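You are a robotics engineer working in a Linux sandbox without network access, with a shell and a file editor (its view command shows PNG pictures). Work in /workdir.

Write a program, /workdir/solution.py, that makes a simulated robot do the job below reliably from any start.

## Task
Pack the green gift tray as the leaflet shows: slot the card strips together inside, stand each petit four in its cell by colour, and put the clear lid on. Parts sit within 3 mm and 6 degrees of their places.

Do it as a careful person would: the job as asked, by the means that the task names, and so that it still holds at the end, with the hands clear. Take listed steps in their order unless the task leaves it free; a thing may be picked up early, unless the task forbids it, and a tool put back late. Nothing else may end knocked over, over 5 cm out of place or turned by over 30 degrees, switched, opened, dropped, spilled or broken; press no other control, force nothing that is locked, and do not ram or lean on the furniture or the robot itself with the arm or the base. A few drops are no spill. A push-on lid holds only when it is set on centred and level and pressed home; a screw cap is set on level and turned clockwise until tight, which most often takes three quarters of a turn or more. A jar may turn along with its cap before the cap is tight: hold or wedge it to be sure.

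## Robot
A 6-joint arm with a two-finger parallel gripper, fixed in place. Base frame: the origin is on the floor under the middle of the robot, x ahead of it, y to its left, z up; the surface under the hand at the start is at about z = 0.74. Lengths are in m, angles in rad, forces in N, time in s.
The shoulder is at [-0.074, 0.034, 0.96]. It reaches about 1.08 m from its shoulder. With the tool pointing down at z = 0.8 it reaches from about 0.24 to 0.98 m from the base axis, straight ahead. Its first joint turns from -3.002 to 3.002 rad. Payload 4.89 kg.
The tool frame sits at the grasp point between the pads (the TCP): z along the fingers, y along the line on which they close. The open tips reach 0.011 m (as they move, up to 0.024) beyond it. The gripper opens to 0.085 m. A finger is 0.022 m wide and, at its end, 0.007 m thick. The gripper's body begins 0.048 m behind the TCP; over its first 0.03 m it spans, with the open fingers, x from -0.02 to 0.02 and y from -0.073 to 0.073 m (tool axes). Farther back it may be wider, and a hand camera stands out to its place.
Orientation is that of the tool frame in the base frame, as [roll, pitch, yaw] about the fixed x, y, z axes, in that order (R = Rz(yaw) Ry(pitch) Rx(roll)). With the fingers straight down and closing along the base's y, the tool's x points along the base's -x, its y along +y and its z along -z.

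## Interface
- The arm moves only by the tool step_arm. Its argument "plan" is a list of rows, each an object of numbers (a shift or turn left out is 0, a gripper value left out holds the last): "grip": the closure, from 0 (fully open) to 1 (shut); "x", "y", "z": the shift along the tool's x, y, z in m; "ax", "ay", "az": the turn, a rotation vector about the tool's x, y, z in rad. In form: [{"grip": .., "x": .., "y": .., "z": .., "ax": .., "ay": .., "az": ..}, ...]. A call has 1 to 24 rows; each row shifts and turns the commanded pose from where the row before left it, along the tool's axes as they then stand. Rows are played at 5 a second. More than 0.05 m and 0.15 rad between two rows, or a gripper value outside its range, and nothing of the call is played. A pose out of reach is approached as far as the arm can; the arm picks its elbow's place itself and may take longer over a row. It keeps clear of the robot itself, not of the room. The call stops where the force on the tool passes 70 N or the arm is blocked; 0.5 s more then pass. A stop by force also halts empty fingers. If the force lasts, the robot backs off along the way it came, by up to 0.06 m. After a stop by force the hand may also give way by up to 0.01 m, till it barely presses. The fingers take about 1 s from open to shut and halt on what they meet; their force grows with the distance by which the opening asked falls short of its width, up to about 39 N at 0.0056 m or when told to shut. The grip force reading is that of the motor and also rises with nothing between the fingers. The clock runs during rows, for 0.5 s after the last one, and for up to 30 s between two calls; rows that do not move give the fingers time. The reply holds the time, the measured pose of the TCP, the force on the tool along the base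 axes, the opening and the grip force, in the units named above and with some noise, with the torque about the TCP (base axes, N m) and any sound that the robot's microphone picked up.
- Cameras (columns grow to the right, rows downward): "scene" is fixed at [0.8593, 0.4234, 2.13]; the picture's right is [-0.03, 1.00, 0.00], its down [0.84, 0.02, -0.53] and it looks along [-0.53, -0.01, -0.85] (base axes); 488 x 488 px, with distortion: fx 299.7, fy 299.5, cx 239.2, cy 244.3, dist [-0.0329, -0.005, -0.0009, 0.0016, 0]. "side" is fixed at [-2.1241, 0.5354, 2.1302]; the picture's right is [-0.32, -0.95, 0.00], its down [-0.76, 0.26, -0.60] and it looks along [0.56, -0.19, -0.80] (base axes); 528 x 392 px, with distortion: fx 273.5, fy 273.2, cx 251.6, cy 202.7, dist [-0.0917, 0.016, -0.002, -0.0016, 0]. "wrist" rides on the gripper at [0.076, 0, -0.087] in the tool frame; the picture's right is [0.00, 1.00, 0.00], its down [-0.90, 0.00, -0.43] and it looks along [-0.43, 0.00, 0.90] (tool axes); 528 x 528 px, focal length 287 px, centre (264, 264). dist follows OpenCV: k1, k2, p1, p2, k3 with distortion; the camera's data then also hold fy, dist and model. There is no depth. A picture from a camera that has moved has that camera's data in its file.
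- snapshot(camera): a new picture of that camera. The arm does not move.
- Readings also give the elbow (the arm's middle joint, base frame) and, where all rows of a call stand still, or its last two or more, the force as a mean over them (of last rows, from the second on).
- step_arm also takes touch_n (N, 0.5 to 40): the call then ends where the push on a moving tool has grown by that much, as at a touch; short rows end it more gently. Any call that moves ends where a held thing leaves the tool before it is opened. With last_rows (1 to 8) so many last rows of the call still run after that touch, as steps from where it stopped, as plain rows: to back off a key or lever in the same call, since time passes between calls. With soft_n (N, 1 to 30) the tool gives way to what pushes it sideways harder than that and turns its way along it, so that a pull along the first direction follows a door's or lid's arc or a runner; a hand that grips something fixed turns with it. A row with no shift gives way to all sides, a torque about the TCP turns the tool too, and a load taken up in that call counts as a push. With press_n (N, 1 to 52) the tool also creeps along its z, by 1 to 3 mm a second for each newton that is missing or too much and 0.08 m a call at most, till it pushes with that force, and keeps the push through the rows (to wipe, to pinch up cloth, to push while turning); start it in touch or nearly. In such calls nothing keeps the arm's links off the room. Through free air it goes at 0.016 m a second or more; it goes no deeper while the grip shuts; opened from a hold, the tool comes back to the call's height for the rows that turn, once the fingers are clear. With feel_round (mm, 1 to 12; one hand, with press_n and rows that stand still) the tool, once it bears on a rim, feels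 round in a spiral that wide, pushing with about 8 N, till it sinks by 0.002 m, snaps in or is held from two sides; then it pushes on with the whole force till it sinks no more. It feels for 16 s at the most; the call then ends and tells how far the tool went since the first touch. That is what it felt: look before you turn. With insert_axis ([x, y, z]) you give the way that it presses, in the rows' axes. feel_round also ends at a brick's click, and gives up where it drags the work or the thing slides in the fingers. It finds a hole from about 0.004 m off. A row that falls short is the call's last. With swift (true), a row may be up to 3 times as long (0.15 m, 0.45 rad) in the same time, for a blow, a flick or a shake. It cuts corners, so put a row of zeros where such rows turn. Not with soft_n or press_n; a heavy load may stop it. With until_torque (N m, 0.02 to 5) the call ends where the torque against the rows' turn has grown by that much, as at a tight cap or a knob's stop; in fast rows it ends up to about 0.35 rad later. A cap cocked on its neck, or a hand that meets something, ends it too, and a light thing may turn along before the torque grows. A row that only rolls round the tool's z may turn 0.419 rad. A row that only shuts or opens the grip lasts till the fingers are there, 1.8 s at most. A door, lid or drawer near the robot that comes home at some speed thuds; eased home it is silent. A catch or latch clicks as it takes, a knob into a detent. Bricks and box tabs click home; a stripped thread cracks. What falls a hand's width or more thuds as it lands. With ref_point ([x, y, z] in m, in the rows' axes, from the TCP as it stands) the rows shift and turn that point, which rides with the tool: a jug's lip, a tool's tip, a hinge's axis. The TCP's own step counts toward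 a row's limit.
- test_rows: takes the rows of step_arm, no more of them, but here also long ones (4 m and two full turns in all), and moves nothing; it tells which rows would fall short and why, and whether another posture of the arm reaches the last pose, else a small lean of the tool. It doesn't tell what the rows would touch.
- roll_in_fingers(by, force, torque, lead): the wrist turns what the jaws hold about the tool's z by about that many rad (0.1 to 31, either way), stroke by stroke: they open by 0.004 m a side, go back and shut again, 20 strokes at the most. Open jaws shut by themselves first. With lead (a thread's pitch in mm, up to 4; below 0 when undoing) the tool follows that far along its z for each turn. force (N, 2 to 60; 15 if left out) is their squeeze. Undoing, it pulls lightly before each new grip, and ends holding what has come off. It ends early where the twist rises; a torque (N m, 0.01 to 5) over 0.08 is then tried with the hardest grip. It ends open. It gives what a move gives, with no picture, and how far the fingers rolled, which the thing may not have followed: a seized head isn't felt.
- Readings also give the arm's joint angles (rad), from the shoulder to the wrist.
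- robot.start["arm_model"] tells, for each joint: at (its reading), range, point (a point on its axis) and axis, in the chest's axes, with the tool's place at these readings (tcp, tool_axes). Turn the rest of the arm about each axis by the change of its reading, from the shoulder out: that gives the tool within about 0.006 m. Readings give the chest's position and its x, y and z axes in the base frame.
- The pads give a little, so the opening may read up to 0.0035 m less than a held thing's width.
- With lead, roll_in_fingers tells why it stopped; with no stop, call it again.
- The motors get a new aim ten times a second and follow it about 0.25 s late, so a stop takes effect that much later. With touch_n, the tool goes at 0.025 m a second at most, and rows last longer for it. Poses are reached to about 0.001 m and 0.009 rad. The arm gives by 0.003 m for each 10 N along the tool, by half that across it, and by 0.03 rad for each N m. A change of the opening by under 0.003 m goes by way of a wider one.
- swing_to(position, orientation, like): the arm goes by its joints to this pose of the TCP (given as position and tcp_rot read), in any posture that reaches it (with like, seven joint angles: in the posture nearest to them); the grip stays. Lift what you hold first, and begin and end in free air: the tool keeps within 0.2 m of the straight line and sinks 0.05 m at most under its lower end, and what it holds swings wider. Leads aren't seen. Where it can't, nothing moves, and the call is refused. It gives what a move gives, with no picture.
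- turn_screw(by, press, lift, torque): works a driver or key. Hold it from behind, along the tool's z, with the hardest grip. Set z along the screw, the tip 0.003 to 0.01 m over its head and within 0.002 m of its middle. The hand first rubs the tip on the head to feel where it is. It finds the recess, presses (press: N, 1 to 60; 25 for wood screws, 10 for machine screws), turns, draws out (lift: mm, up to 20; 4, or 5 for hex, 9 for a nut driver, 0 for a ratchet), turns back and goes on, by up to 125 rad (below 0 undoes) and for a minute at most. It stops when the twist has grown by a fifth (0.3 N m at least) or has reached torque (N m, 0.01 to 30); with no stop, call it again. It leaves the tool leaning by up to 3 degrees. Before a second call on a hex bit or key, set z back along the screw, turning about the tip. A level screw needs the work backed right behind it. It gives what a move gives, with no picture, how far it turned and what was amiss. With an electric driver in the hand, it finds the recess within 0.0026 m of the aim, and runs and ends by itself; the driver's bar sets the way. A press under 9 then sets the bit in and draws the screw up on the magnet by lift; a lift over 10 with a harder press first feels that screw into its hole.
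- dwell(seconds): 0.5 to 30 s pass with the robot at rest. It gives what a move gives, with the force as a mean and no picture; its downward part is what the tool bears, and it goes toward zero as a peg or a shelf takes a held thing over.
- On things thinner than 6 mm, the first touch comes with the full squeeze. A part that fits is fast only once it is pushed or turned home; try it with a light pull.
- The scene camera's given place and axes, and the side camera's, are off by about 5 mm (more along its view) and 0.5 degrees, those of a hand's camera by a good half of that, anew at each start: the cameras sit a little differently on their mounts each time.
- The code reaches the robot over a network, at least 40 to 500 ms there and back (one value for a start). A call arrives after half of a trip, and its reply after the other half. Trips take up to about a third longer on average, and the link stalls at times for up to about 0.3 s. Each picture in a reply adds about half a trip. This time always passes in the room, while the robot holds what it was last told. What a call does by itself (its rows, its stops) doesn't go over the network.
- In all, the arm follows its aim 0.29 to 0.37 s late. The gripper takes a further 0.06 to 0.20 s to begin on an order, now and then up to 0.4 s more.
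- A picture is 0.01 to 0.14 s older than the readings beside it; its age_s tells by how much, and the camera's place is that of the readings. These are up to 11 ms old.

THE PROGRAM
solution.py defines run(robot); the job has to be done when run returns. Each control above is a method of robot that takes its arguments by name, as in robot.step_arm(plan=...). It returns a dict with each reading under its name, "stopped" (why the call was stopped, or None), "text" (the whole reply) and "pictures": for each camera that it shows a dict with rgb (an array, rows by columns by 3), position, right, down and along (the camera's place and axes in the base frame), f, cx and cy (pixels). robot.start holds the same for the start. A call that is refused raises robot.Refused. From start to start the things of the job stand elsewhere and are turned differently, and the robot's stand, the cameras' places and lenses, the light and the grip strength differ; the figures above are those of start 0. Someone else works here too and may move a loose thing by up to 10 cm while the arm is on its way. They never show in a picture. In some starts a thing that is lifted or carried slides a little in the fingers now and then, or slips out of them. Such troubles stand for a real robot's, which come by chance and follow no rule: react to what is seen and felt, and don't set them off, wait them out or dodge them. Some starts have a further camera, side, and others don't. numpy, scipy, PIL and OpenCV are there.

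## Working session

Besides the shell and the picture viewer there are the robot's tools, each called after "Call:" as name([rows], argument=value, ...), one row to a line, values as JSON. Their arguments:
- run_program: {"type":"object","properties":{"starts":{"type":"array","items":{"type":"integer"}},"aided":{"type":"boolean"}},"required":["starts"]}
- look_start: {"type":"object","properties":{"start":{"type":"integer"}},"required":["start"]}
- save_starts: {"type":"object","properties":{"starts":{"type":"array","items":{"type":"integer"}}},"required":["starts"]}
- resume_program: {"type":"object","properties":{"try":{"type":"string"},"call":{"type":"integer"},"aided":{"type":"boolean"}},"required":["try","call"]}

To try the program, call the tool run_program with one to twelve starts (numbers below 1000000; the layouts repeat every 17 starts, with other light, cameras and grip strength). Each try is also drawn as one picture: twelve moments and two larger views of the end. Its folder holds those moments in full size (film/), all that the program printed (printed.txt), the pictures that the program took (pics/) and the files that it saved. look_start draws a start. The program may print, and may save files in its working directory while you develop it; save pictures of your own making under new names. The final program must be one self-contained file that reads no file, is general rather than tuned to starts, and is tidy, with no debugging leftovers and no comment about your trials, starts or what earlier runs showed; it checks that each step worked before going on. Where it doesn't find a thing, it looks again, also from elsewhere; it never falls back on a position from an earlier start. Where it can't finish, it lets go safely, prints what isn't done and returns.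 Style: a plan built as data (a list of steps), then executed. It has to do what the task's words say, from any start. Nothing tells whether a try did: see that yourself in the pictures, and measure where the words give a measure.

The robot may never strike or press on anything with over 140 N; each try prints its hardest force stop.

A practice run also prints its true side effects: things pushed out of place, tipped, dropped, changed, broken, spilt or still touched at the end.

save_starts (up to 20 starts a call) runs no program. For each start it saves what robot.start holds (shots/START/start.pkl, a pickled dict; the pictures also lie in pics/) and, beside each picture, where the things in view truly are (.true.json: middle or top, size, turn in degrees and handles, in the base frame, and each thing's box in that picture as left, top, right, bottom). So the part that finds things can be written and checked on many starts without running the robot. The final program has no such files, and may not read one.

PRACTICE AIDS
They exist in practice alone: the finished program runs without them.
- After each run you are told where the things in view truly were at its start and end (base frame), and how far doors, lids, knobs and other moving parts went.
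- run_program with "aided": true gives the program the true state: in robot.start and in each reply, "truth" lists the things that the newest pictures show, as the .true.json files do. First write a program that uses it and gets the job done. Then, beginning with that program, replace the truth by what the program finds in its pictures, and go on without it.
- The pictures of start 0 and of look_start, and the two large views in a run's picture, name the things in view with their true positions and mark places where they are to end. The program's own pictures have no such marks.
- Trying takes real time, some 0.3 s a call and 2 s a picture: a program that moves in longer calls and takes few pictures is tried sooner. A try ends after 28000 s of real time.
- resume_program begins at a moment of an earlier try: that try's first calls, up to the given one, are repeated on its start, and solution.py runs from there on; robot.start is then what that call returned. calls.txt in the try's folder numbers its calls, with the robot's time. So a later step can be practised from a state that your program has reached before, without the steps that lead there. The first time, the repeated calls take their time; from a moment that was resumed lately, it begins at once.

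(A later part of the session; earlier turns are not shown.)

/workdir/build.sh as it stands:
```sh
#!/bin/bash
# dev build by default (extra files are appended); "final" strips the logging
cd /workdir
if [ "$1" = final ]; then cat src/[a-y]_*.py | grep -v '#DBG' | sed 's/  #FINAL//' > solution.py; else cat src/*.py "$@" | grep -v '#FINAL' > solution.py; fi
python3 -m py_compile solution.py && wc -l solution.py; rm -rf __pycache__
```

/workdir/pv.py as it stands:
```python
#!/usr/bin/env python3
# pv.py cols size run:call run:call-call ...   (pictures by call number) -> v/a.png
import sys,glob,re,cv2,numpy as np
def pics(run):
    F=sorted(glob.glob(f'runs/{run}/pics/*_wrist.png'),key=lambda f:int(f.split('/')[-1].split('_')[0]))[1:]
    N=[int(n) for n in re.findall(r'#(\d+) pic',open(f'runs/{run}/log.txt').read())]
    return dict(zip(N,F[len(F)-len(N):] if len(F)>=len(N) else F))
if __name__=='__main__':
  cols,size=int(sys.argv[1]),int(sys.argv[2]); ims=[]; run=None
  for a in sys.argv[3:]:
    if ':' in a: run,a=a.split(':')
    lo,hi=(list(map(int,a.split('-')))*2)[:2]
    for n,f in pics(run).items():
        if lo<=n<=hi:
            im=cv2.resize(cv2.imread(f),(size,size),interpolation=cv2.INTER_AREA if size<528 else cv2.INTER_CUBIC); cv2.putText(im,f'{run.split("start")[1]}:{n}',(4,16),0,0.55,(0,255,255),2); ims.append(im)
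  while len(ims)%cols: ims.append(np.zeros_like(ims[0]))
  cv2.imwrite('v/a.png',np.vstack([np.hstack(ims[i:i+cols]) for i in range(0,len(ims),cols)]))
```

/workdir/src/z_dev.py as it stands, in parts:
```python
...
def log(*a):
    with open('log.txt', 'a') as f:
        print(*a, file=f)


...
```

Call:
run_program(starts=[13,14,16,7])

```text
start 13: the program ran to its end; ended at 1066 s after 441 calls; force stops 0; side effects: none; picture: runs/038_start13/film.png
truly, at the start (base frame, m): green gift tray middle [0.464, 0.498, 0.752], turned 134.0 degrees; long card strip middle [0.696, 0.215, 0.759], turned 51.0 degrees; short card strip middle [0.555, 0.24, 0.759], turned 51.0 degrees; short card strip middle [0.586, 0.214, 0.759], turned 51.0 degrees; short card strip middle [0.617, 0.189, 0.759], turned 51.0 degrees; short card strip middle [0.643, 0.348, 0.759], turned 51.0 degrees; short card strip middle [0.674, 0.323, 0.759], turned 51.0 degrees; brown chocolate petit four middle [0.088, 0.605, 0.757], turned 126.0 degrees; pink raspberry petit four middle [0.173, 0.595, 0.761], turned 148.0 degrees; green pistachio petit four middle [0.237, 0.562, 0.761], turned -45.0 degrees; brown chocolate petit four middle [0.126, 0.832, 0.757], turned 158.0 degrees; pink raspberry petit four middle [0.237, 0.647, 0.761], turned -45.0 degrees; green pistachio petit four middle [0.279, 0.605, 0.761], turned -45.0 degrees; green pistachio petit four middle [0.322, 0.647, 0.761], turned -45.0 degrees; pink raspberry petit four middle [0.279, 0.689, 0.761], turned -45.0 degrees; brown chocolate petit four middle [0.237, 0.732, 0.761], turned -45.0 degrees
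truly, at the end (base frame, m): green gift tray middle [0.468, 0.508, 0.752], turned 134.0 degrees; long card strip middle [0.468, 0.509, 0.757], turned -46.0 degrees; short card strip middle [0.402, 0.578, 0.757], turned 44.0 degrees; short card strip middle [0.435, 0.543, 0.757], turned 44.0 degrees; short card strip middle [0.468, 0.509, 0.757], turned 43.0 degrees; short card strip middle [0.501, 0.474, 0.757], turned 43.0 degrees; short card strip middle [0.534, 0.44, 0.757], turned 43.0 degrees; brown chocolate petit four middle [0.088, 0.605, 0.757], turned 126.0 degrees; pink raspberry petit four middle [0.173, 0.595, 0.761], turned 148.0 degrees; green pistachio petit four middle [0.237, 0.562, 0.761], turned -45.0 degrees; brown chocolate petit four middle [0.126, 0.832, 0.757], turned 158.0 degrees; pink raspberry petit four middle [0.237, 0.647, 0.761], turned -45.0 degrees; green pistachio petit four middle [0.279, 0.605, 0.761], turned -45.0 degrees; green pistachio petit four middle [0.322, 0.647, 0.761], turned -45.0 degrees; pink raspberry petit four middle [0.279, 0.689, 0.761], turned -45.0 degrees; brown chocolate petit four middle [0.237, 0.732, 0.761], turned -45.0 degrees
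tries {'slot in the long strip at 0 mm': 3, 'slot in the short strip at -96 mm': 2, 'slot in the short strip at -48 mm': 2, 'slot in the short strip at 0 mm': 2, 'slot in the short strip at 48 mm': 2, 'slot in the short strip at 96 mm': 3}

start 14: the program ran to its end; ended at 1043 s after 457 calls; force stops 0; side effects: none; picture: runs/038_start14/film.png
truly, at the start (base frame, m): green gift tray middle [0.505, 0.588, 0.752], turned -55.0 degrees; long card strip middle [0.704, 0.28, 0.759], turned 36.0 degrees; short card strip middle [0.574, 0.34, 0.759], turned 36.0 degrees; short card strip middle [0.598, 0.308, 0.759], turned 36.0 degrees; short card strip middle [0.621, 0.275, 0.759], turned 36.0 degrees; short card strip middle [0.688, 0.422, 0.759], turned 36.0 degrees; short card strip middle [0.711, 0.39, 0.759], turned 36.0 degrees; brown chocolate petit four middle [0.099, 0.808, 0.757], turned -91.0 degrees; pink raspberry petit four middle [0.194, 0.675, 0.761], turned -45.0 degrees; green pistachio petit four middle [0.207, 0.56, 0.757], turned 2.0 degrees; brown chocolate petit four middle [0.19, 0.783, 0.761], turned -13.0 degrees; pink raspberry petit four middle [0.237, 0.718, 0.761], turned -45.0 degrees; green pistachio petit four middle [0.279, 0.675, 0.761], turned -45.0 degrees; green pistachio petit four middle [0.322, 0.718, 0.761], turned -45.0 degrees; pink raspberry petit four middle [0.279, 0.76, 0.761], turned -45.0 degrees; brown chocolate petit four middle [0.179, 0.932, 0.757], turned -123.0 degrees
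truly, at the end (base frame, m): green gift tray middle [0.519, 0.597, 0.752], turned -56.0 degrees; long card strip middle [0.519, 0.597, 0.757], turned 124.0 degrees; short card strip middle [0.465, 0.677, 0.757], turned 35.0 degrees; short card strip middle [0.492, 0.637, 0.757], turned 35.0 degrees; short card strip middle [0.519, 0.597, 0.757], turned 34.0 degrees; short card strip middle [0.546, 0.557, 0.757], turned 33.0 degrees; short card strip middle [0.572, 0.517, 0.757], turned 34.0 degrees; brown chocolate petit four middle [0.099, 0.808, 0.757], turned -91.0 degrees; pink raspberry petit four middle [0.194, 0.675, 0.761], turned -45.0 degrees; green pistachio petit four middle [0.207, 0.56, 0.757], turned 2.0 degrees; brown chocolate petit four middle [0.19, 0.783, 0.761], turned -13.0 degrees; pink raspberry petit four middle [0.237, 0.718, 0.761], turned -45.0 degrees; green pistachio petit four middle [0.279, 0.675, 0.761], turned -45.0 degrees; green pistachio petit four middle [0.322, 0.718, 0.761], turned -45.0 degrees; pink raspberry petit four middle [0.279, 0.76, 0.761], turned -45.0 degrees; brown chocolate petit four middle [0.179, 0.932, 0.757], turned -123.0 degrees
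tries {'slot in the long strip at 0 mm': 3, 'slot in the short strip at -96 mm': 3, 'slot in the short strip at -48 mm': 2, 'slot in the short strip at 0 mm': 2, 'slot in the short strip at 48 mm': 2, 'slot in the short strip at 96 mm': 2}

start 16: the program ran to its end; ended at 1294 s after 492 calls; force stops 0; side effects: none; picture: runs/038_start16/film.png
truly, at the start (base frame, m): green gift tray middle [0.463, 0.456, 0.752], turned -45.0 degrees; long card strip middle [0.702, 0.178, 0.759], turned 61.0 degrees; short card strip middle [0.558, 0.176, 0.759], turned 61.0 degrees; short card strip middle [0.593, 0.157, 0.759], turned 61.0 degrees; short card strip middle [0.629, 0.138, 0.759], turned 61.0 degrees; short card strip middle [0.625, 0.299, 0.759], turned 61.0 degrees; short card strip middle [0.66, 0.28, 0.759], turned 61.0 degrees; brown chocolate petit four middle [0.054, 0.685, 0.757], turned 41.0 degrees; pink raspberry petit four middle [0.085, 0.547, 0.757], turned 131.0 degrees; green pistachio petit four middle [0.133, 0.489, 0.757], turned -89.0 degrees; brown chocolate petit four middle [0.125, 0.835, 0.757], turned 100.0 degrees; pink raspberry petit four middle [0.22, 0.599, 0.761], turned -45.0 degrees; green pistachio petit four middle [0.262, 0.556, 0.761], turned -45.0 degrees; green pistachio petit four middle [0.305, 0.599, 0.761], turned -45.0 degrees; pink raspberry petit four middle [0.262, 0.641, 0.761], turned -45.0 degrees; brown chocolate petit four middle [0.134, 0.733, 0.757], turned 23.0 degrees
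truly, at the end (base frame, m): green gift tray middle [0.469, 0.46, 0.752], turned -44.0 degrees; long card strip middle [0.468, 0.46, 0.757], turned 136.0 degrees; short card strip middle [0.399, 0.527, 0.757], turned 47.0 degrees; short card strip middle [0.434, 0.493, 0.757], turned 46.0 degrees; short card strip middle [0.468, 0.46, 0.757], turned 46.0 degrees; short card strip middle [0.503, 0.427, 0.757], turned 45.0 degrees; short card strip middle [0.537, 0.394, 0.757], turned 46.0 degrees; brown chocolate petit four middle [0.054, 0.685, 0.757], turned 41.0 degrees; pink raspberry petit four middle [0.085, 0.547, 0.757], turned 131.0 degrees; green pistachio petit four middle [0.133, 0.489, 0.757], turned -89.0 degrees; brown chocolate petit four middle [0.125, 0.835, 0.757], turned 100.0 degrees; pink raspberry petit four middle [0.22, 0.599, 0.761], turned -45.0 degrees; green pistachio petit four middle [0.262, 0.556, 0.761], turned -45.0 degrees; green pistachio petit four middle [0.305, 0.599, 0.761], turned -45.0 degrees; pink raspberry petit four middle [0.262, 0.641, 0.761], turned -45.0 degrees; brown chocolate petit four middle [0.134, 0.733, 0.757], turned 23.0 degrees
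tries {'slot in the long strip at 0 mm': 4, 'slot in the short strip at -96 mm': 2, 'slot in the short strip at -48 mm': 2, 'slot in the short strip at 0 mm': 2, 'slot in the short strip at 48 mm': 2, 'slot in the short strip at 96 mm': 2}

start 7: the program ran to its end; ended at 1211 s after 485 calls; force stops 0; side effects: none; picture: runs/038_start7/film.png
truly, at the start (base frame, m): green gift tray middle [0.466, 0.397, 0.752], turned -44.0 degrees; long card strip middle [0.698, 0.1, 0.759], turned 43.0 degrees; short card strip middle [0.562, 0.143, 0.759], turned 43.0 degrees; short card strip middle [0.589, 0.114, 0.759], turned 43.0 degrees; short card strip middle [0.616, 0.085, 0.759], turned 43.0 degrees; short card strip middle [0.664, 0.239, 0.759], turned 43.0 degrees; short card strip middle [0.691, 0.21, 0.759], turned 43.0 degrees; brown chocolate petit four middle [0.012, 0.636, 0.757], turned -90.0 degrees; pink raspberry petit four middle [0.089, 0.472, 0.757], turned -139.0 degrees; green pistachio petit four middle [0.133, 0.419, 0.757], turned 58.0 degrees; brown chocolate petit four middle [0.144, 0.591, 0.761], turned -111.0 degrees; pink raspberry petit four middle [0.192, 0.549, 0.761], turned 0.0 degrees; green pistachio petit four middle [0.222, 0.468, 0.761], turned 47.0 degrees; green pistachio petit four middle [0.286, 0.541, 0.761], turned -45.0 degrees; pink raspberry petit four middle [0.244, 0.583, 0.761], turned -45.0 degrees; brown chocolate petit four middle [0.202, 0.626, 0.761], turned -45.0 degrees
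truly, at the end (base frame, m): green gift tray middle [0.472, 0.401, 0.752], turned -44.0 degrees; long card strip middle [0.472, 0.401, 0.757], turned -44.0 degrees; short card strip middle [0.402, 0.468, 0.757], turned 47.0 degrees; short card strip middle [0.437, 0.435, 0.757], turned 47.0 degrees; short card strip middle [0.472, 0.401, 0.757], turned 46.0 degrees; short card strip middle [0.506, 0.368, 0.757], turned 45.0 degrees; short card strip middle [0.542, 0.335, 0.757], turned 46.0 degrees; brown chocolate petit four middle [0.012, 0.636, 0.757], turned -90.0 degrees; pink raspberry petit four middle [0.089, 0.472, 0.757], turned -139.0 degrees; green pistachio petit four middle [0.133, 0.419, 0.757], turned 58.0 degrees; brown chocolate petit four middle [0.144, 0.591, 0.761], turned -111.0 degrees; pink raspberry petit four middle [0.192, 0.549, 0.761], turned 0.0 degrees; green pistachio petit four middle [0.222, 0.468, 0.761], turned 47.0 degrees; green pistachio petit four middle [0.286, 0.541, 0.761], turned -45.0 degrees; pink raspberry petit four middle [0.244, 0.583, 0.761], turned -45.0 degrees; brown chocolate petit four middle [0.202, 0.626, 0.761], turned -45.0 degrees
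tries {'slot in the long strip at 0 mm': 2, 'slot in the short strip at -96 mm': 2, 'slot in the short strip at -48 mm': 2, 'slot in the short strip at 0 mm': 2, 'slot in the short strip at 48 mm': 2, 'slot in the short strip at 96 mm': 2}
```

```bash
cd /workdir && cp -r src dev/src_v6 && cp dev/x_cfg.py dev/x_cfg_strips.py && cat > dev/x_cfg.py <<'EOF'
CHAOS = {'brown': 1, 'pink': 1, 'green': 1, 'lid': 1}
MOST_TRIES = 4
SEED = 1
EOF
./build.sh dev/x_cfg.py dev/x_chaos.py
```

```text
1885 solution.py
```

Call:
run_program(starts=[2,5,10,12], aided=true)

```text
start 2: the program ran to its end; ended at 1032 s after 476 calls; force stops 0; side effects: none; picture: runs/039_start2/film.png
truly, at the start (base frame, m): green gift tray middle [0.544, 0.58, 0.752], turned -63.0 degrees; long card strip middle [0.752, 0.293, 0.759], turned 53.0 degrees; short card strip middle [0.61, 0.312, 0.759], turned 53.0 degrees; short card strip middle [0.642, 0.288, 0.759], turned 53.0 degrees; short card strip middle [0.674, 0.264, 0.759], turned 53.0 degrees; short card strip middle [0.694, 0.424, 0.759], turned 53.0 degrees; short card strip middle [0.726, 0.4, 0.759], turned 53.0 degrees; brown chocolate petit four middle [0.033, 0.747, 0.757], turned -119.0 degrees; pink raspberry petit four middle [0.136, 0.651, 0.757], turned -118.0 degrees; green pistachio petit four middle [0.237, 0.633, 0.761], turned -45.0 degrees; brown chocolate petit four middle [0.194, 0.76, 0.761], turned -45.0 degrees; pink raspberry petit four middle [0.237, 0.718, 0.761], turned -45.0 degrees; green pistachio petit four middle [0.279, 0.675, 0.761], turned -45.0 degrees; green pistachio petit four middle [0.322, 0.718, 0.761], turned -45.0 degrees; pink raspberry petit four middle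 [0.279, 0.76, 0.761], turned -45.0 degrees; brown chocolate petit four middle [0.121, 0.946, 0.757], turned -17.0 degrees
truly, at the end (base frame, m): green gift tray middle [0.55, 0.581, 0.752], turned -63.0 degrees; long card strip middle [0.551, 0.58, 0.757], turned -64.0 degrees; short card strip middle [0.572, 0.537, 0.757], turned 26.0 degrees; short card strip middle [0.593, 0.494, 0.757], turned 26.0 degrees; brown chocolate petit four middle [0.563, 0.613, 0.761], turned 166.0 degrees; pink raspberry petit four middle [0.136, 0.651, 0.757], turned -118.0 degrees; green pistachio petit four middle [0.237, 0.633, 0.761], turned -45.0 degrees; brown chocolate petit four middle [0.627, 0.484, 0.761], turned 11.0 degrees; pink raspberry petit four middle [0.237, 0.718, 0.761], turned -45.0 degrees; green pistachio petit four middle [0.279, 0.675, 0.761], turned -45.0 degrees; green pistachio petit four middle [0.322, 0.718, 0.761], turned -45.0 degrees; pink raspberry petit four middle [0.279, 0.76, 0.761], turned -45.0 degrees; brown chocolate petit four middle [0.22, 0.922, 0.756], turned 67.0 degrees; green pistachio petit four middle [0.353, 0.765, 0.761], turned 129.0 degrees; pink raspberry petit four middle [0.311, 0.808, 0.761], turned -42.0 degrees; brown chocolate petit four middle [0.349, 0.802, 0.76], turned 75.0 degrees
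Not done: stand a brown petit four at (-120, -24) mm; stand a brown petit four at (24, -24) mm; stand a pink p
tries {'slot in the short strip at -96 mm': 2, 'stand a brown petit four at (-24, 24) mm': 2, 'stand a brown petit four at (120, 24) mm': 3, 'stand a brown petit four at (-120, -24) ': 4}

start 5: the program ran to its end; ended at 212 s after 88 calls; force stops 0; side effects: none; picture: runs/039_start5/film.png
truly, at the start (base frame, m): green gift tray middle [0.394, 0.585, 0.752], turned 132.0 degrees; long card strip middle [0.559, 0.248, 0.759], turned 45.0 degrees; short card strip middle [0.422, 0.288, 0.759], turned 45.0 degrees; short card strip middle [0.45, 0.259, 0.759], turned 45.0 degrees; short card strip middle [0.478, 0.231, 0.759], turned 45.0 degrees; short card strip middle [0.521, 0.386, 0.759], turned 45.0 degrees; short card strip middle [0.549, 0.358, 0.759], turned 45.0 degrees; brown chocolate petit four middle [-0.088, 0.773, 0.757], turned -165.0 degrees; pink raspberry petit four middle [0.079, 0.55, 0.757], turned 6.0 degrees; green pistachio petit four middle [0.095, 0.633, 0.761], turned -45.0 degrees; brown chocolate petit four middle [0.007, 0.822, 0.757], turned -53.0 degrees; pink raspberry petit four middle [0.095, 0.718, 0.761], turned -45.0 degrees; green pistachio petit four middle [0.123, 0.676, 0.761], turned 148.0 degrees; green pistachio petit four middle [0.18, 0.718, 0.761], turned -45.0 degrees; pink raspberry petit four middle [0.138, 0.76, 0.761], turned -45.0 degrees; brown chocolate petit four middle [0.095, 0.803, 0.761], turned -45.0 degrees
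truly, at the end (base frame, m): green gift tray middle [0.394, 0.585, 0.752], turned 132.0 degrees; long card strip middle [0.552, 0.255, 0.755], turned 45.0 degrees; short card strip middle [0.422, 0.287, 0.759], turned 45.0 degrees; short card strip middle [0.45, 0.259, 0.759], turned 45.0 degrees; short card strip middle [0.478, 0.23, 0.759], turned 45.0 degrees; short card strip middle [0.521, 0.386, 0.759], turned 45.0 degrees; short card strip middle [0.55, 0.357, 0.759], turned 45.0 degrees; brown chocolate petit four middle [-0.088, 0.773, 0.757], turned -165.0 degrees; pink raspberry petit four middle [0.079, 0.55, 0.757], turned 6.0 degrees; green pistachio petit four middle [0.095, 0.633, 0.761], turned -45.0 degrees; brown chocolate petit four middle [0.007, 0.822, 0.757], turned -53.0 degrees; pink raspberry petit four middle [0.095, 0.718, 0.761], turned -45.0 degrees; green pistachio petit four middle [0.123, 0.676, 0.761], turned 148.0 degrees; green pistachio petit four middle [0.18, 0.718, 0.761], turned -45.0 degrees; pink raspberry petit four middle [0.138, 0.76, 0.761], turned -45.0 degrees; brown chocolate petit four middle [0.095, 0.803, 0.761], turned -45.0 degrees
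Not done: slot in the long strip at 0 mm; slot in the short strip at -96 mm; slot in the short strip at -48 mm
tries {'slot in the long strip at 0 mm': 4}

start 10: the program ran to its end; ended at 1160 s after 500 calls; force stops 0; side effects: none; picture: runs/039_start10/film.png
truly, at the start (base frame, m): green gift tray middle [0.335, 0.556, 0.752], turned -55.0 degrees; long card strip middle [0.522, 0.251, 0.759], turned 40.0 degrees; short card strip middle [0.388, 0.302, 0.759], turned 40.0 degrees; short card strip middle [0.414, 0.271, 0.759], turned 40.0 degrees; short card strip middle [0.44, 0.24, 0.759], turned 40.0 degrees; short card strip middle [0.496, 0.392, 0.759], turned 40.0 degrees; short card strip middle [0.521, 0.361, 0.759], turned 40.0 degrees; brown chocolate petit four middle [-0.025, 0.682, 0.761], turned -45.0 degrees; pink raspberry petit four middle [0.004, 0.552, 0.757], turned 7.0 degrees; green pistachio petit four middle [0.054, 0.524, 0.757], turned -128.0 degrees; brown chocolate petit four middle [0.018, 0.725, 0.761], turned -45.0 degrees; pink raspberry petit four middle [0.06, 0.682, 0.761], turned -45.0 degrees; green pistachio petit four middle [0.103, 0.64, 0.761], turned -45.0 degrees; green pistachio petit four middle [0.145, 0.682, 0.761], turned -45.0 degrees; pink raspberry petit four middle [0.103, 0.725, 0.761], turned -45.0 degrees; brown chocolate petit four middle [-0.032, 0.963, 0.757], turned -146.0 degrees
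truly, at the end (base frame, m): green gift tray middle [0.341, 0.559, 0.752], turned -54.0 degrees; long card strip middle [0.341, 0.559, 0.757], turned -54.0 degrees; short card strip middle [0.285, 0.637, 0.757], turned 36.0 degrees; short card strip middle [0.313, 0.598, 0.757], turned 36.0 degrees; short card strip middle [0.341, 0.559, 0.757], turned 36.0 degrees; short card strip middle [0.369, 0.52, 0.757], turned 35.0 degrees; short card strip middle [0.397, 0.481, 0.757], turned 35.0 degrees; pink raspberry petit four middle [0.004, 0.552, 0.757], turned 7.0 degrees; green pistachio petit four middle [0.054, 0.524, 0.757], turned -128.0 degrees; pink raspberry petit four middle [0.069, 0.686, 0.761], turned -46.0 degrees; green pistachio petit four middle [0.105, 0.64, 0.761], turned -43.0 degrees; green pistachio petit four middle [0.145, 0.682, 0.761], turned -45.0 degrees; pink raspberry petit four middle [0.103, 0.725, 0.761], turned -45.0 degrees; brown chocolate petit four middle [0.253, 0.641, 0.761], turned 150.0 degrees; green pistachio petit four middle [0.187, 0.725, 0.761], turned -45.0 degrees; pink raspberry petit four middle [0.145, 0.767, 0.761], turned -45.0 degrees
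Not done: stand a brown petit four at (24, -24) mm; stand a pink petit four at (-72, 24) mm; stand a pink peti
tries {'slot in the short strip at 48 mm': 3, 'stand a brown petit four at (-24, 24) mm': 3, 'stand a brown petit four at (120, 24) mm': 3, 'stand a brown petit four at (-120, -24) ': 3, 'stand a brown petit four at (24, -24) mm': 4}

start 12: the program ran to its end; ended at 610 s after 256 calls; force stops 0; side effects: none; picture: runs/039_start12/film.png
truly, at the start (base frame, m): green gift tray middle [0.343, 0.482, 0.752], turned -42.0 degrees; long card strip middle [0.559, 0.211, 0.759], turned 47.0 degrees; short card strip middle [0.419, 0.245, 0.759], turned 47.0 degrees; short card strip middle [0.449, 0.218, 0.759], turned 47.0 degrees; short card strip middle [0.515, 0.348, 0.759], turned 47.0 degrees; short card strip middle [0.544, 0.32, 0.759], turned 47.0 degrees; brown chocolate petit four middle [-0.056, 0.714, 0.757], turned -77.0 degrees; pink raspberry petit four middle [0.012, 0.528, 0.757], turned 87.0 degrees; green pistachio petit four middle [0.073, 0.556, 0.761], turned 125.0 degrees; brown chocolate petit four middle [0.053, 0.689, 0.761], turned -45.0 degrees; pink raspberry petit four middle [0.095, 0.647, 0.761], turned -45.0 degrees; green pistachio petit four middle [0.138, 0.605, 0.761], turned -45.0 degrees; green pistachio petit four middle [0.18, 0.647, 0.761], turned -45.0 degrees; pink raspberry petit four middle [0.138, 0.689, 0.761], turned -45.0 degrees; brown chocolate petit four middle [0.089, 0.876, 0.757], turned 58.0 degrees; green pistachio petit four middle [0.223, 0.689, 0.761], turned -45.0 degrees
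truly, at the end (base frame, m): green gift tray middle [0.356, 0.496, 0.752], turned -42.0 degrees; long card strip middle [0.356, 0.496, 0.757], turned -42.0 degrees; short card strip middle [0.285, 0.56, 0.757], turned 49.0 degrees; short card strip middle [0.321, 0.528, 0.757], turned 49.0 degrees; short card strip middle [0.356, 0.496, 0.757], turned 48.0 degrees; short card strip middle [0.392, 0.464, 0.757], turned 48.0 degrees; short card strip middle [0.428, 0.432, 0.757], turned 48.0 degrees; brown chocolate petit four middle [-0.056, 0.714, 0.757], turned -77.0 degrees; pink raspberry petit four middle [0.012, 0.528, 0.757], turned 87.0 degrees; green pistachio petit four middle [0.073, 0.556, 0.761], turned 125.0 degrees; brown chocolate petit four middle [0.353, 0.529, 0.76], turned -139.0 degrees; pink raspberry petit four middle [0.095, 0.647, 0.761], turned -45.0 degrees; green pistachio petit four middle [0.138, 0.605, 0.761], turned -45.0 degrees; green pistachio petit four middle [0.18, 0.647, 0.761], turned -45.0 degrees; pink raspberry petit four middle [0.138, 0.689, 0.761], turned -45.0 degrees; brown chocolate petit four middle [0.089, 0.876, 0.757], turned 58.0 degrees
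Not done: stand a brown petit four at (-24, 24) mm; stand a brown petit four at (120, 24) mm; stand a brown pe
tries {'stand a brown petit four at (-24, 24) mm': 4}
```

```bash
cd /workdir; cat > ev.sh <<'EOF'
#!/bin/bash
# events of a run from a pattern on:  ev.sh RUN lines [width]
awk '/^  #[0-9]+ /{split($1,a,"#"); n=a[2]} /^(CHAOS|TROUBLE|CRASH|fit 3|fit 1|take|shift|====|set_down|short_of|lower|lid |ring)/{print n": "$0}' runs/$1/log.txt | sed 's/; the commanded pose is now the measured one//; s/\(0\.[0-9][0-9][0-9]\)[0-9]*/\1/g' | cut -c1-${3:-130} | tail -${2:-40}
EOF
chmod +x ev.sh; ./ev.sh 039_start5 22; echo; ./ev.sh 039_start12 32
```

```text
: ==== find the parts and check the camera
23: ==== slot in the long strip at 0 mm
30: take long [521.2, 210.1, 780.5, 779.6, 0.0, 0.0] 0.014 left 0.0
32: TROUBLE stopped in row 7: the held thing left the tool
32: ==== tidy
33: ==== slot in the long strip at 0 mm
40: take long [521.1, 209.6, 780.5, 779.4, 0.0, 0.0] 0.014 left 0.0
42: TROUBLE stopped in row 7: the held thing left the tool
42: ==== tidy
43: ==== slot in the long strip at 0 mm
50: take long [521.3, 209.6, 780.5, 780.3, 0.0, 0.0] 0.014 left 0.0
53: TROUBLE stopped in row 9: the held thing left the tool
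53: ==== tidy
53: ==== slot in the long strip at 0 mm
62: lid [275.0, 461.0, 783.4, -1047.2, 0.0, 0.0] [273.4, 461.3, 783.4, -1044.2, 0.0, 0.0]
71: fit 3 long [552.5, 258.4, 759.0] [-136.0, -1.0, 101.0] up [-0.69, 0.7, -0.19] 0.178
78: fit 3 long [549.6, 254.8, 758.7] [-135.0, 1.0, 97.0] up [-0.7, 0.71, -0.13] 0.178
82: take long [551.2, 256.3, 778.6, 780.9, -119.4, 0.0] 0.036 left 2.4
86: TROUBLE stopped in row 8: the held thing left the tool

90: take short [496.3, 211.1, 780.5, 821.1, 0.0, 0.0] 0.014 left 0.0
99: short_of 0.1
103: ==== slot in the short strip at 48 mm
110: take short [533.3, 367.9, 780.5, 822.4, 0.0, 0.0] 0.014 left 0.0
119: short_of -0.3
123: ==== slot in the short strip at 96 mm
130: take short [563.0, 340.2, 780.5, 821.7, 0.0, 0.0] 0.014 left 0.0
139: short_of -0.2
143: ==== stand a brown petit four at (-24, 24) mm
148: ring brown [53.0, 689.6, 775.6] 1.0
151: take brown [53.0, 689.6, 790.6, 1580.9, 0.0, 0.0] 0.044 left 0.0
153: CHAOS drop brown row 15 of 18
155: TROUBLE stopped: the held thing left the tool
155: ==== tidy
166: lid [227.0, 380.0, 783.4, -733.0, 0.0, 0.0] [225.5, 378.1, 783.4, -749.9, 0.0, 0.0]
177: fit 3 brown [346.2, 527.2, 756.6] [-141.0, 25.0, 80.0] up [-0.67, 0.72, 0.16] 0.102
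184: fit 3 brown [346.3, 526.3, 759.5] [47.0, 4.0, 102.0] up [0.7, -0.68, -0.21] 0.087
190: take brown [353.4, 534.3, 787.3, -723.4, 0.0, 0.0] 0.042 left 0.0
192: TROUBLE stopped in row 7: the held thing left the tool
192: ==== tidy
204: lid [225.5, 378.1, 783.4, -733.0, 0.0, 0.0] [225.4, 378.1, 783.4, -750.7, 0.0, 0.0]
215: fit 3 brown [347.9, 532.5, 756.2] [-103.0, -71.0, 57.0] up [-0.69, 0.7, 0.18] 0.108
222: fit 3 brown [347.8, 532.2, 757.6] [48.0, -0.0, -79.0] up [-0.74, 0.65, 0.19] 0.104
225: take brown [354.8, 540.0, 787.3, -728.0, 0.0, 0.0] 0.042 left 9.2
225: TROUBLE the fingers met something on the way down
225: ==== tidy
226: ==== stand a brown petit four at (-24, 24) mm
233: lid [225.4, 378.1, 783.4, -733.0, 0.0, 0.0] [225.6, 378.2, 783.4, -749.9, 0.0, 0.0]
244: fit 3 brown [348.6, 531.6, 754.5] [44.0, -18.0, -83.0] up [-0.71, 0.69, 0.12] 0.111
251: fit 3 brown [349.2, 531.9, 758.3] [-57.0, -83.0, 15.0] up [-0.74, 0.66, 0.12] 0.104
254: take brown [355.8, 539.3, 787.3, -728.8, 0.0, 0.0] 0.042 left 8.8
254: TROUBLE the fingers met something on the way down
```

```bash
cd /workdir && grep -E '^  #(29|30|31|32|41|42|51|52|53|83|84|85|86) ' runs/039_start5/log.txt | cut -c1-190; for r in runs/*_start5; do echo $r $(grep -c 'TROUBLE' $r/log.txt) $(grep -m1 -A2 'take long' $r/log.txt | cut -c1-110); done; echo; grep -E '^  #(18[5-9]|19[0-2]|22[3-5]) ' runs/039_start12/log.txt | cut -c1-170; ./pv.py 3 528 039_start12:178-184 216-222
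```

```text
  #29 t64.8 n4  [519.9, 210.1, 808.2] [3.141, 0.001, -2.362] F [0.5, 0.4, 0.4] T [-0.03, 0.0, -0.05] w 0.0144 0.0 mean force: [0.36, 0.36, -0.18]
  #30 t67.4 n8 {'touch_n': 2.5} [520.4, 210.2, 780.5] [3.141, 0.003, -2.362] F [0.3, 0.2, -0.1] T [-0.03, 0.01, 0.04] w 0.0144 0.1 
  #31 t69.6 n3  [520.4, 210.2, 780.5] [3.141, 0.003, -2.362] F [-0.4, -0.2, 0.1] T [-0.01, 0.0, -0.02] w 0.0021 22.6 mean force: [-0.07, -0.01, -0.09]
  #32 t72.4 n7  [520.4, 210.2, 800.8] [3.141, 0.003, -2.362] F [-0.7, -0.3, 0.0] T [-0.03, 0.02, 0.02] w 0.0 21.8 mean force: [0.2, -0.39, 0.02] stopped in row 7: the held thing left the too
  #41 t89.8 n3  [521.4, 209.1, 780.1] [3.141, 0.003, -2.362] F [-0.3, 0.5, 0.1] T [0.02, -0.01, -0.01] w 0.002 23.3 mean force: [-0.06, 0.34, 0.07]
  #42 t92.4 n7  [520.9, 209.2, 800.5] [3.141, 0.003, -2.362] F [0.3, -0.6, -0.5] T [0.02, -0.03, -0.03] w 0.0001 23.5 mean force: [-0.1, -0.15, -0.03] stopped in row 7: the held thing left t
  #51 t109.5 n3  [521.8, 209.5, 780.9] [3.141, 0.001, -2.362] F [0.0, -0.1, -0.1] T [0.02, -0.02, -0.01] w 0.0021 22.9 mean force: [0.05, 0.09, 0.0]
  #52 t112.0 n7  [521.4, 209.5, 800.6] [3.141, 0.003, -2.362] F [0.6, -0.6, -0.4] T [-0.03, 0.0, 0.01] w 0.0021 22.9 mean force: [-0.09, -0.14, -0.13]
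  #53 t114.5 n23  [518.6, 285.2, 850.6] [-3.135, -0.004, -2.662] F [-0.2, -0.3, -0.4] T [0.0, -0.02, 0.0] w 0.0 23.4 stopped in row 9: the held thing left the tool; the commanded pose is now
  #83 t200.9 n3  [552.3, 255.1, 778.0] [3.141, 0.122, -2.363] F [-0.2, 0.2, 3.2] T [0.0, 0.02, 0.04] w 0.036 0.3 mean force: [-0.42, -0.4, 2.66]
  #84 t203.2 n3  [552.1, 255.3, 778.9] [3.141, 0.12, -2.365] F [-0.1, 0.4, 5.9] T [-0.05, 0.0, 0.02] w 0.026 27.1 mean force: [-0.68, 0.01, 4.58]
  #85 t205.6 n7  [552.1, 254.9, 797.5] [3.141, 0.12, -2.365] F [0.6, 0.5, -0.7] T [0.02, 0.02, -0.04] w 0.026 27.1 mean force: [-0.24, 0.2, 0.11]
  #86 t208.0 n12  [548.4, 202.1, 850.1] [2.892, 0.119, -2.394] F [0.9, -0.8, 0.5] T [0.04, 0.06, 0.02] w 0.0 24.0 stopped in row 8: the held thing left the tool; the commanded pose is now th
runs/007_start5
runs/024_start5 12 take long [527.4, 216.2, 780.5, 782.0, 0.0, 0.0] 0.014 left 0.0 #31 t68.0 n3 [527.5, 216.7, 779.5] [-3.141, -0.002, -2.362] F [0.1, 0.1, -0.6] T [-0.01, 0.0, -0.03] w 0.00 #32 t70.4 n7 [527.4, 216.7, 799.5] [-3.141, -0.002, -2.362] F [0.2, 0.4, 0.6] T [0.03, -0.04, -0.01] w 0.00
runs/025_start5 6 take long [527.4, 216.2, 780.5, 781.9, 0.0, 0.0] 0.014 left 0.0 #31 t70.2 n3 [527.3, 216.5, 779.4] [-3.141, 0.0, -2.36] F [0.1, 0.1, -0.6] T [-0.01, 0.0, -0.03] w 0.0019 2 #32 t72.7 n7 [527.2, 216.5, 799.9] [-3.141, 0.0, -2.36] F [0.2, 0.4, 0.6] T [0.03, -0.04, -0.01] w 0.0019 2
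runs/039_start5 4 take long [521.2, 210.1, 780.5, 779.6, 0.0, 0.0] 0.014 left 0.0 #31 t69.6 n3 [520.4, 210.2, 780.5] [3.141, 0.003, -2.362] F [-0.4, -0.2, 0.1] T [-0.01, 0.0, -0.02] w 0.002 #32 t72.4 n7 [520.4, 210.2, 800.8] [3.141, 0.003, -2.362] F [-0.7, -0.3, 0.0] T [-0.03, 0.02, 0.02] w 0.0 2

  #185 t409.2 n3  [336.3, 548.3, 849.9] [-3.137, 0.004, 2.108] F [-0.7, -0.9, 0.1] T [0.02, 0.01, -0.01] w 0.0416 0.0 mean force: [-0.12, 0.04, -0.03]
  #186 t411.7 n7  [349.6, 533.2, 820.3] [-3.137, 0.003, 2.414] F [0.4, -0.1, 0.4] T [0.01, 0.01, 0.0] w 0.0416 0.1 mean force: [0.41, 0.52, -0.54]
  #187 t415.7 n15 {'touch_n': 2.5} [348.6, 531.9, 792.7] [-3.137, 0.003, 2.414] F [0.5, 0.4, 0.1] T [-0.01, 0.0, -0.01] w 0.0416 0.2 
  #188 t418.1 n7 {'touch_n': 2.5} [357.4, 541.4, 792.6] [-3.135, 0.004, 2.414] F [-0.8, -0.3, 1.9] T [-0.04, 0.02, -0.04] w 0.0416 0.2 
  #189 t419.8 n3 {'touch_n': 2.5} [355.3, 538.2, 792.1] [-3.136, 0.003, 2.414] F [0.0, 0.7, 0.3] T [0.02, 0.04, 0.0] w 0.0416 0.1 
  #190 t421.3 n3 {'touch_n': 2.5} [355.1, 538.3, 786.6] [-3.136, 0.003, 2.414] F [-0.3, 0.6, 0.1] T [0.02, 0.0, 0.03] w 0.0416 0.0 
  #191 t423.4 n3  [355.2, 538.1, 787.1] [-3.135, 0.004, 2.412] F [0.1, -0.9, 1.9] T [-0.04, 0.03, -0.12] w 0.031 42.5 mean force: [0.08, -0.51, 2.55]
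  #192 t426.4 n7  [354.9, 537.8, 806.7] [-3.136, 0.003, 2.414] F [-0.5, 0.2, 0.7] T [0.01, 0.0, -0.02] w 0.0002 24.0 mean force: [-0.29, -0.1, -0.02] stopped in row 7: th
  #223 t503.8 n3  [337.9, 549.3, 849.4] [-3.138, 0.0, 2.114] F [-0.7, 0.0, -1.1] T [0.02, -0.01, 0.01] w 0.0425 0.0 mean force: [-0.03, 0.11, -0.07]
  #224 t506.2 n7  [349.1, 534.9, 820.8] [-3.138, 0.0, 2.405] F [0.2, -0.6, 0.3] T [0.0, 0.0, 0.03] w 0.0425 0.0 mean force: [0.18, 0.26, -0.36]
  #225 t510.5 n15 {'touch_n': 2.5} [349.2, 534.2, 791.8] [-3.138, 0.0, 2.405] F [0.1, 0.3, 1.1] T [-0.04, 0.03, 0.0] w 0.0425 0.5 stopped in row 15: the force on the toolgrep: runs/007_start5/log.txt: No such file or directory
grep: runs/007_start5/log.txt: No such file or directory
```

View /workdir/v/a.png

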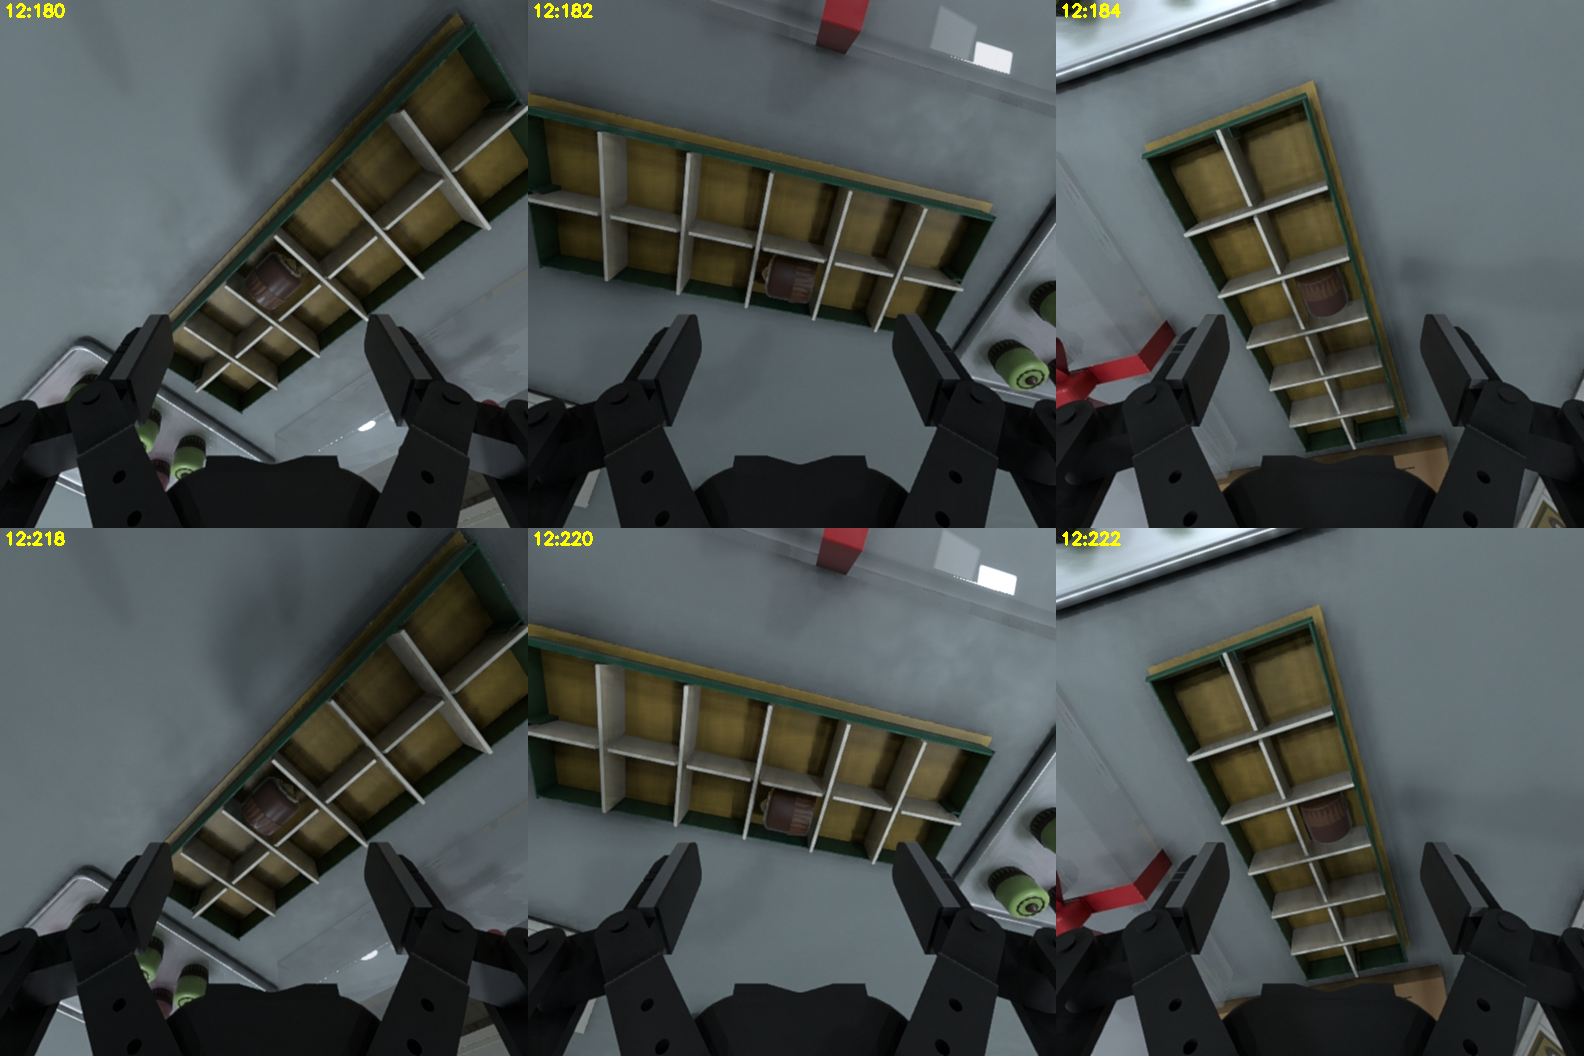

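```bash
cd /workdir && grep -c 'stopped in row.*left the tool' runs/0[2-3]*/log.txt | grep -v ':0' | sed 's/runs.//; s/.log.txt//' | tr '\n' ' '; echo; ./ev.sh 039_start2 75 125 | grep -v ': lid \|: ring'
```

```text
020_start4:2 021_start4:18 022_start4:20 024_start5:2 025_start11:2 025_start6:2 028_start12:1 028_start13:2 035_start11:5 035_start13:3 036_start11:6 036_start12:6 036_start13:4 036_start14:2 038_start13:2 038_start14:2 039_start12:2 039_start2:6 039_start5:8 
84: short_of 6.4
91: ==== slot in the short strip at 0 mm
98: take short [690.9, 285.8, 780.5, 928.4, 0.0, 0.0] 0.014 left 0.0
107: short_of -3.0
114: ==== slot in the short strip at 48 mm
121: take short [710.8, 445.5, 780.5, 927.3, 0.0, 0.0] 0.014 left 0.0
130: short_of -0.1
134: ==== slot in the short strip at 96 mm
141: take short [742.9, 421.6, 780.5, 930.6, 0.0, 0.0] 0.014 left 0.0
150: short_of 2.6
157: ==== stand a brown petit four at (-24, 24) mm
165: take brown [33.3, 746.4, 786.2, 1606.6, 0.0, 0.0] 0.044 left 0.0
167: CHAOS drop brown row 1 of 24
169: TROUBLE stopped: the held thing left the tool
169: ==== tidy
173: ==== stand a brown petit four at (-24, 24) mm
181: take brown [42.9, 744.1, 786.4, 1593.7, 0.0, 0.0] 0.044 left 0.0
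187: lower 0.0 drop 3.9
191: ==== stand a brown petit four at (120, 24) mm
199: take brown [194.2, 759.8, 790.3, 1396.0, 0.0, 0.0] 0.044 left 0.0
201: CHAOS drop brown row 15 of 22
203: TROUBLE stopped: the held thing left the tool
203: ==== tidy
225: fit 3 brown [492.1, 638.2, 755.5] [-101.0, -64.0, -155.0] up [0.25, -0.88, -0.4] 0.057
232: fit 3 brown [495.7, 635.9, 761.1] [-10.0, -63.0, 121.0] up [0.3, -0.92, -0.23] 0.069
238: take brown [489.2, 632.6, 787.3, -1104.9, 0.0, 0.0] 0.042 left 0.0
240: TROUBLE stopped in row 6: the held thing left the tool
240: ==== tidy
263: fit 3 brown [488.9, 633.0, 756.7] [-1.0, -66.0, 113.0] up [0.35, -0.92, -0.16] 0.076
270: fit 3 brown [489.0, 634.5, 758.0] [-141.0, -51.0, -105.0] up [0.45, -0.88, -0.16] 0.078
276: take brown [488.5, 634.3, 787.3, -1104.7, 0.0, 0.0] 0.042 left 0.0
281: set_down -0.8
290: fit 3 brown [677.6, 285.1, 769.2] [-151.0, -60.0, 114.0] up [-0.76, 0.62, -0.2] 0.108
294: take brown [666.2, 294.5, 780.4, 2454.7, 960.0, 0.0] 0.046 left 0.0
299: set_down 2.9
308: fit 3 brown [681.4, 282.4, 773.0] [102.0, 73.0, -153.0] up [-0.27, -0.93, -0.26] 0.045
315: fit 3 brown [679.8, 282.5, 769.5] [-112.0, 52.0, 104.0] up [-0.83, 0.54, -0.15] 0.072
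322: fit 3 brown [679.8, 282.5, 760.0] [0.0, 0.0, 0.0] up [0.0, 0.0, 1.0] 0.0
322: fit 3 brown [677.6, 285.1, 760.0] [0.0, 0.0, 0.0] up [0.0, 0.0, 1.0] 0.0
331: fit 1 brown [757.4, 311.6, 754.3] [-23.0, -82.0, -46.0] up [-0.35, 0.93, 0.1] 0.084
337: fit 3 brown [744.5, 304.4, 768.3] [-66.0, -38.0, -91.0] up [0.92, 0.4, -0.01] 0.111
340: take brown [744.3, 304.3, 780.6, 408.5, 0.0, 0.0] 0.044 left 0.0
345: set_down -1.2
354: fit 3 brown [675.2, 282.9, 767.2] [54.0, -24.0, -94.0] up [-0.79, 0.61, -0.06] 0.113
358: take brown [663.4, 291.9, 780.4, 2488.1, 960.0, 0.0] 0.046 left 0.0
363: set_down 2.1
372: fit 3 brown [676.2, 282.5, 769.8] [-13.0, 0.0, 2.0] up [-0.01, -0.04, 1.0] 0.129
374: ==== slot in the short strip at -96 mm
381: ==== stand a brown petit four at (120, 24) mm
389: take brown [676.2, 282.2, 800.0, 429.4, 0.0, 0.0] 0.044 left 0.0
395: lower 0.0 drop 5.9
399: ==== stand a brown petit four at (-120, -24) mm
407: take brown [256.4, 850.3, 790.7, 1343.8, 0.0, 0.0] 0.044 left 0.0
410: TROUBLE stopped in row 10: the held thing left the tool
410: ==== tidy
432: fit 3 brown [343.4, 802.9, 759.3] [79.0, 6.0, 110.0] up [0.91, -0.22, -0.34] 0.120
439: fit 3 brown [344.8, 801.7, 758.5] [-84.0, -85.0, 68.0] up [-0.96, 0.27, 0.03] 0.120
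439: TROUBLE there is no room to grip the petit four
439: ==== tidy
439: ==== stand a brown petit four at (-120, -24) mm
447: take brown [120.5, 939.4, 786.9, 1506.5, -220.0, -0.0] 0.044 left 0.0
450: TROUBLE stopped in row 8: the held thing left the tool
450: ==== tidy
473: fit 3 brown [220.3, 921.7, 754.3] [60.0, -21.0, -84.0] up [-0.88, 0.45, 0.1] 0.157
474: TROUBLE a pose is out of reach
```

```bash
cd /workdir && ./ev.sh 039_start10 85 125 | grep -v ': lid \|: ring'
```

```text
103: short_of -0.1
107: ==== slot in the short strip at 48 mm
114: take short [516.9, 409.5, 780.5, 694.5, 0.0, 0.0] 0.014 left 0.0
123: short_of 0.0
127: ==== slot in the short strip at 96 mm
134: take short [542.3, 378.9, 780.5, 696.4, 0.0, 0.0] 0.014 left 0.0
143: short_of -0.2
147: ==== stand a brown petit four at (-24, 24) mm
155: take brown [-24.7, 682.4, 791.0, 1694.3, 0.0, 0.0] 0.044 left 0.0
157: CHAOS drop brown row 2 of 19
159: TROUBLE stopped: the held thing left the tool
159: ==== tidy
163: ==== stand a brown petit four at (-24, 24) mm
171: take brown [71.7, 632.1, 790.2, 679.7, 0.0, 0.0] 0.044 left 0.0
177: lower 0.0 drop 4.3
181: ==== stand a brown petit four at (120, 24) mm
189: take brown [17.7, 724.9, 790.6, 1629.1, 0.0, 0.0] 0.044 left 0.0
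191: CHAOS drop brown row 16 of 21
193: TROUBLE stopped: the held thing left the tool
193: ==== tidy
215: fit 3 brown [336.8, 541.6, 775.6] [18.0, -34.0, -72.0] up [-0.46, 0.85, 0.25] 0.035
223: fit 1 brown [206.5, 420.2, 754.4] [72.0, -10.0, -165.0] up [-0.2, 0.24, -0.95] 0.018
223: TROUBLE what has fallen is nowhere to be seen
223: ==== tidy
223: ==== slot in the short strip at 48 mm
228: ==== slot in the short strip at 48 mm
235: ==== stand a brown petit four at (-24, 24) mm
246: take brown [351.1, 597.2, 789.1, -952.0, 0.0, 0.0] 0.042 left 0.0
252: lower 0.0 drop 6.9
256: ==== stand a brown petit four at (120, 24) mm
264: take brown [138.2, 916.9, 786.7, 1485.7, -140.0, -0.0] 0.044 left 0.0
270: lower 0.0 drop 6.3
274: ==== stand a brown petit four at (-120, -24) mm
282: take brown [-31.1, 956.3, 785.9, 1665.8, -300.0, -0.0] 0.044 left 0.0
284: CHAOS drop brown row 2 of 23
286: TROUBLE stopped: the held thing left the tool
286: ==== tidy
309: fit 3 brown [17.0, 933.3, 760.0] [0.0, 0.0, 0.0] up [0.0, 0.0, 1.0] 0.0
317: fit 1 brown [205.8, 420.4, 756.8] [58.0, -5.0, -163.0] up [-0.2, 0.23, -0.95] 0.014
317: TROUBLE what has fallen is nowhere to be seen
317: ==== tidy
317: ==== stand a brown petit four at (-120, -24) mm
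326: take brown [-48.7, 961.0, 785.0, 1683.4, -320.0, -0.0] 0.044 left 0.0
332: lower 0.0 drop 11.6
336: ==== stand a brown petit four at (24, -24) mm
354: fit 3 pink [176.1, 414.2, 793.8] [-115.0, 51.0, -167.0] up [0.52, 0.59, -0.62] 0.062
361: fit 3 pink [202.9, 401.1, 787.4] [3.0, 11.0, -90.0] up [-0.05, 1.0, 0.01] 0.051
368: fit 3 pink [202.4, 406.5, 781.5] [-83.0, -23.0, 105.0] up [-0.95, -0.22, -0.24] 0.044
368: fit 3 brown [335.8, 542.0, 770.8] [88.0, 78.0, -42.0] up [-0.64, 0.75, 0.16] 0.030
376: fit 1 pink [229.7, 380.9, 754.2] [53.0, 9.0, 94.0] up [0.79, -0.61, -0.07] 0.088
383: fit 3 pink [208.2, 401.7, 782.5] [-32.0, -60.0, 70.0] up [-0.75, -0.63, 0.17] 0.049
383: fit 1 pink [232.0, 424.6, 758.7] [-172.0, -64.0, 92.0] up [-0.17, 0.99, -0.01] 0.062
390: fit 3 pink [201.3, 404.7, 785.9] [71.0, -83.0, -67.0] up [-1.0, -0.06, 0.05] 0.049
390: fit 1 brown [339.3, 552.6, 768.5] [-145.0, -3.0, -1.0] up [0.05, 0.01, 1.0] 0.046
390: TROUBLE what has fallen is nowhere to be seen
390: ==== tidy
390: ==== stand a brown petit four at (24, -24) mm
416: fit 3 brown [335.5, 540.2, 766.4] [60.0, 71.0, -67.0] up [-0.6, 0.79, 0.13] 0.029
424: fit 1 brown [338.3, 549.1, 778.1] [142.0, 3.0, 0.0] up [-0.04, 0.04, 1.0] 0.041
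424: TROUBLE what has fallen is nowhere to be seen
424: ==== tidy
424: ==== stand a brown petit four at (24, -24) mm
449: fit 3 brown [336.1, 540.1, 765.2] [58.0, 67.0, -64.0] up [-0.55, 0.82, 0.18] 0.036
457: fit 1 brown [338.1, 552.0, 768.8] [-143.0, 3.0, 7.0] up [-0.12, 0.06, 0.99] 0.055
465: fit 3 brown [335.5, 540.2, 768.0] [-175.0, 63.0, -121.0] up [0.54, -0.81, -0.23] 0.006
465: fit 1 brown [204.7, 417.8, 756.7] [76.0, -15.0, -170.0] up [-0.11, 0.3, -0.95] 0.014
465: TROUBLE what has fallen is nowhere to be seen
465: ==== tidy
465: ==== stand a brown petit four at (24, -24) mm
491: fit 3 brown [336.2, 539.4, 765.6] [-139.0, -31.0, 82.0] up [-0.59, 0.8, 0.11] 0.037
499: fit 1 brown [338.5, 548.2, 779.2] [131.0, 1.0, -3.0] up [-0.06, -0.02, 1.0] 0.039
499: TROUBLE what has fallen is nowhere to be seen
```

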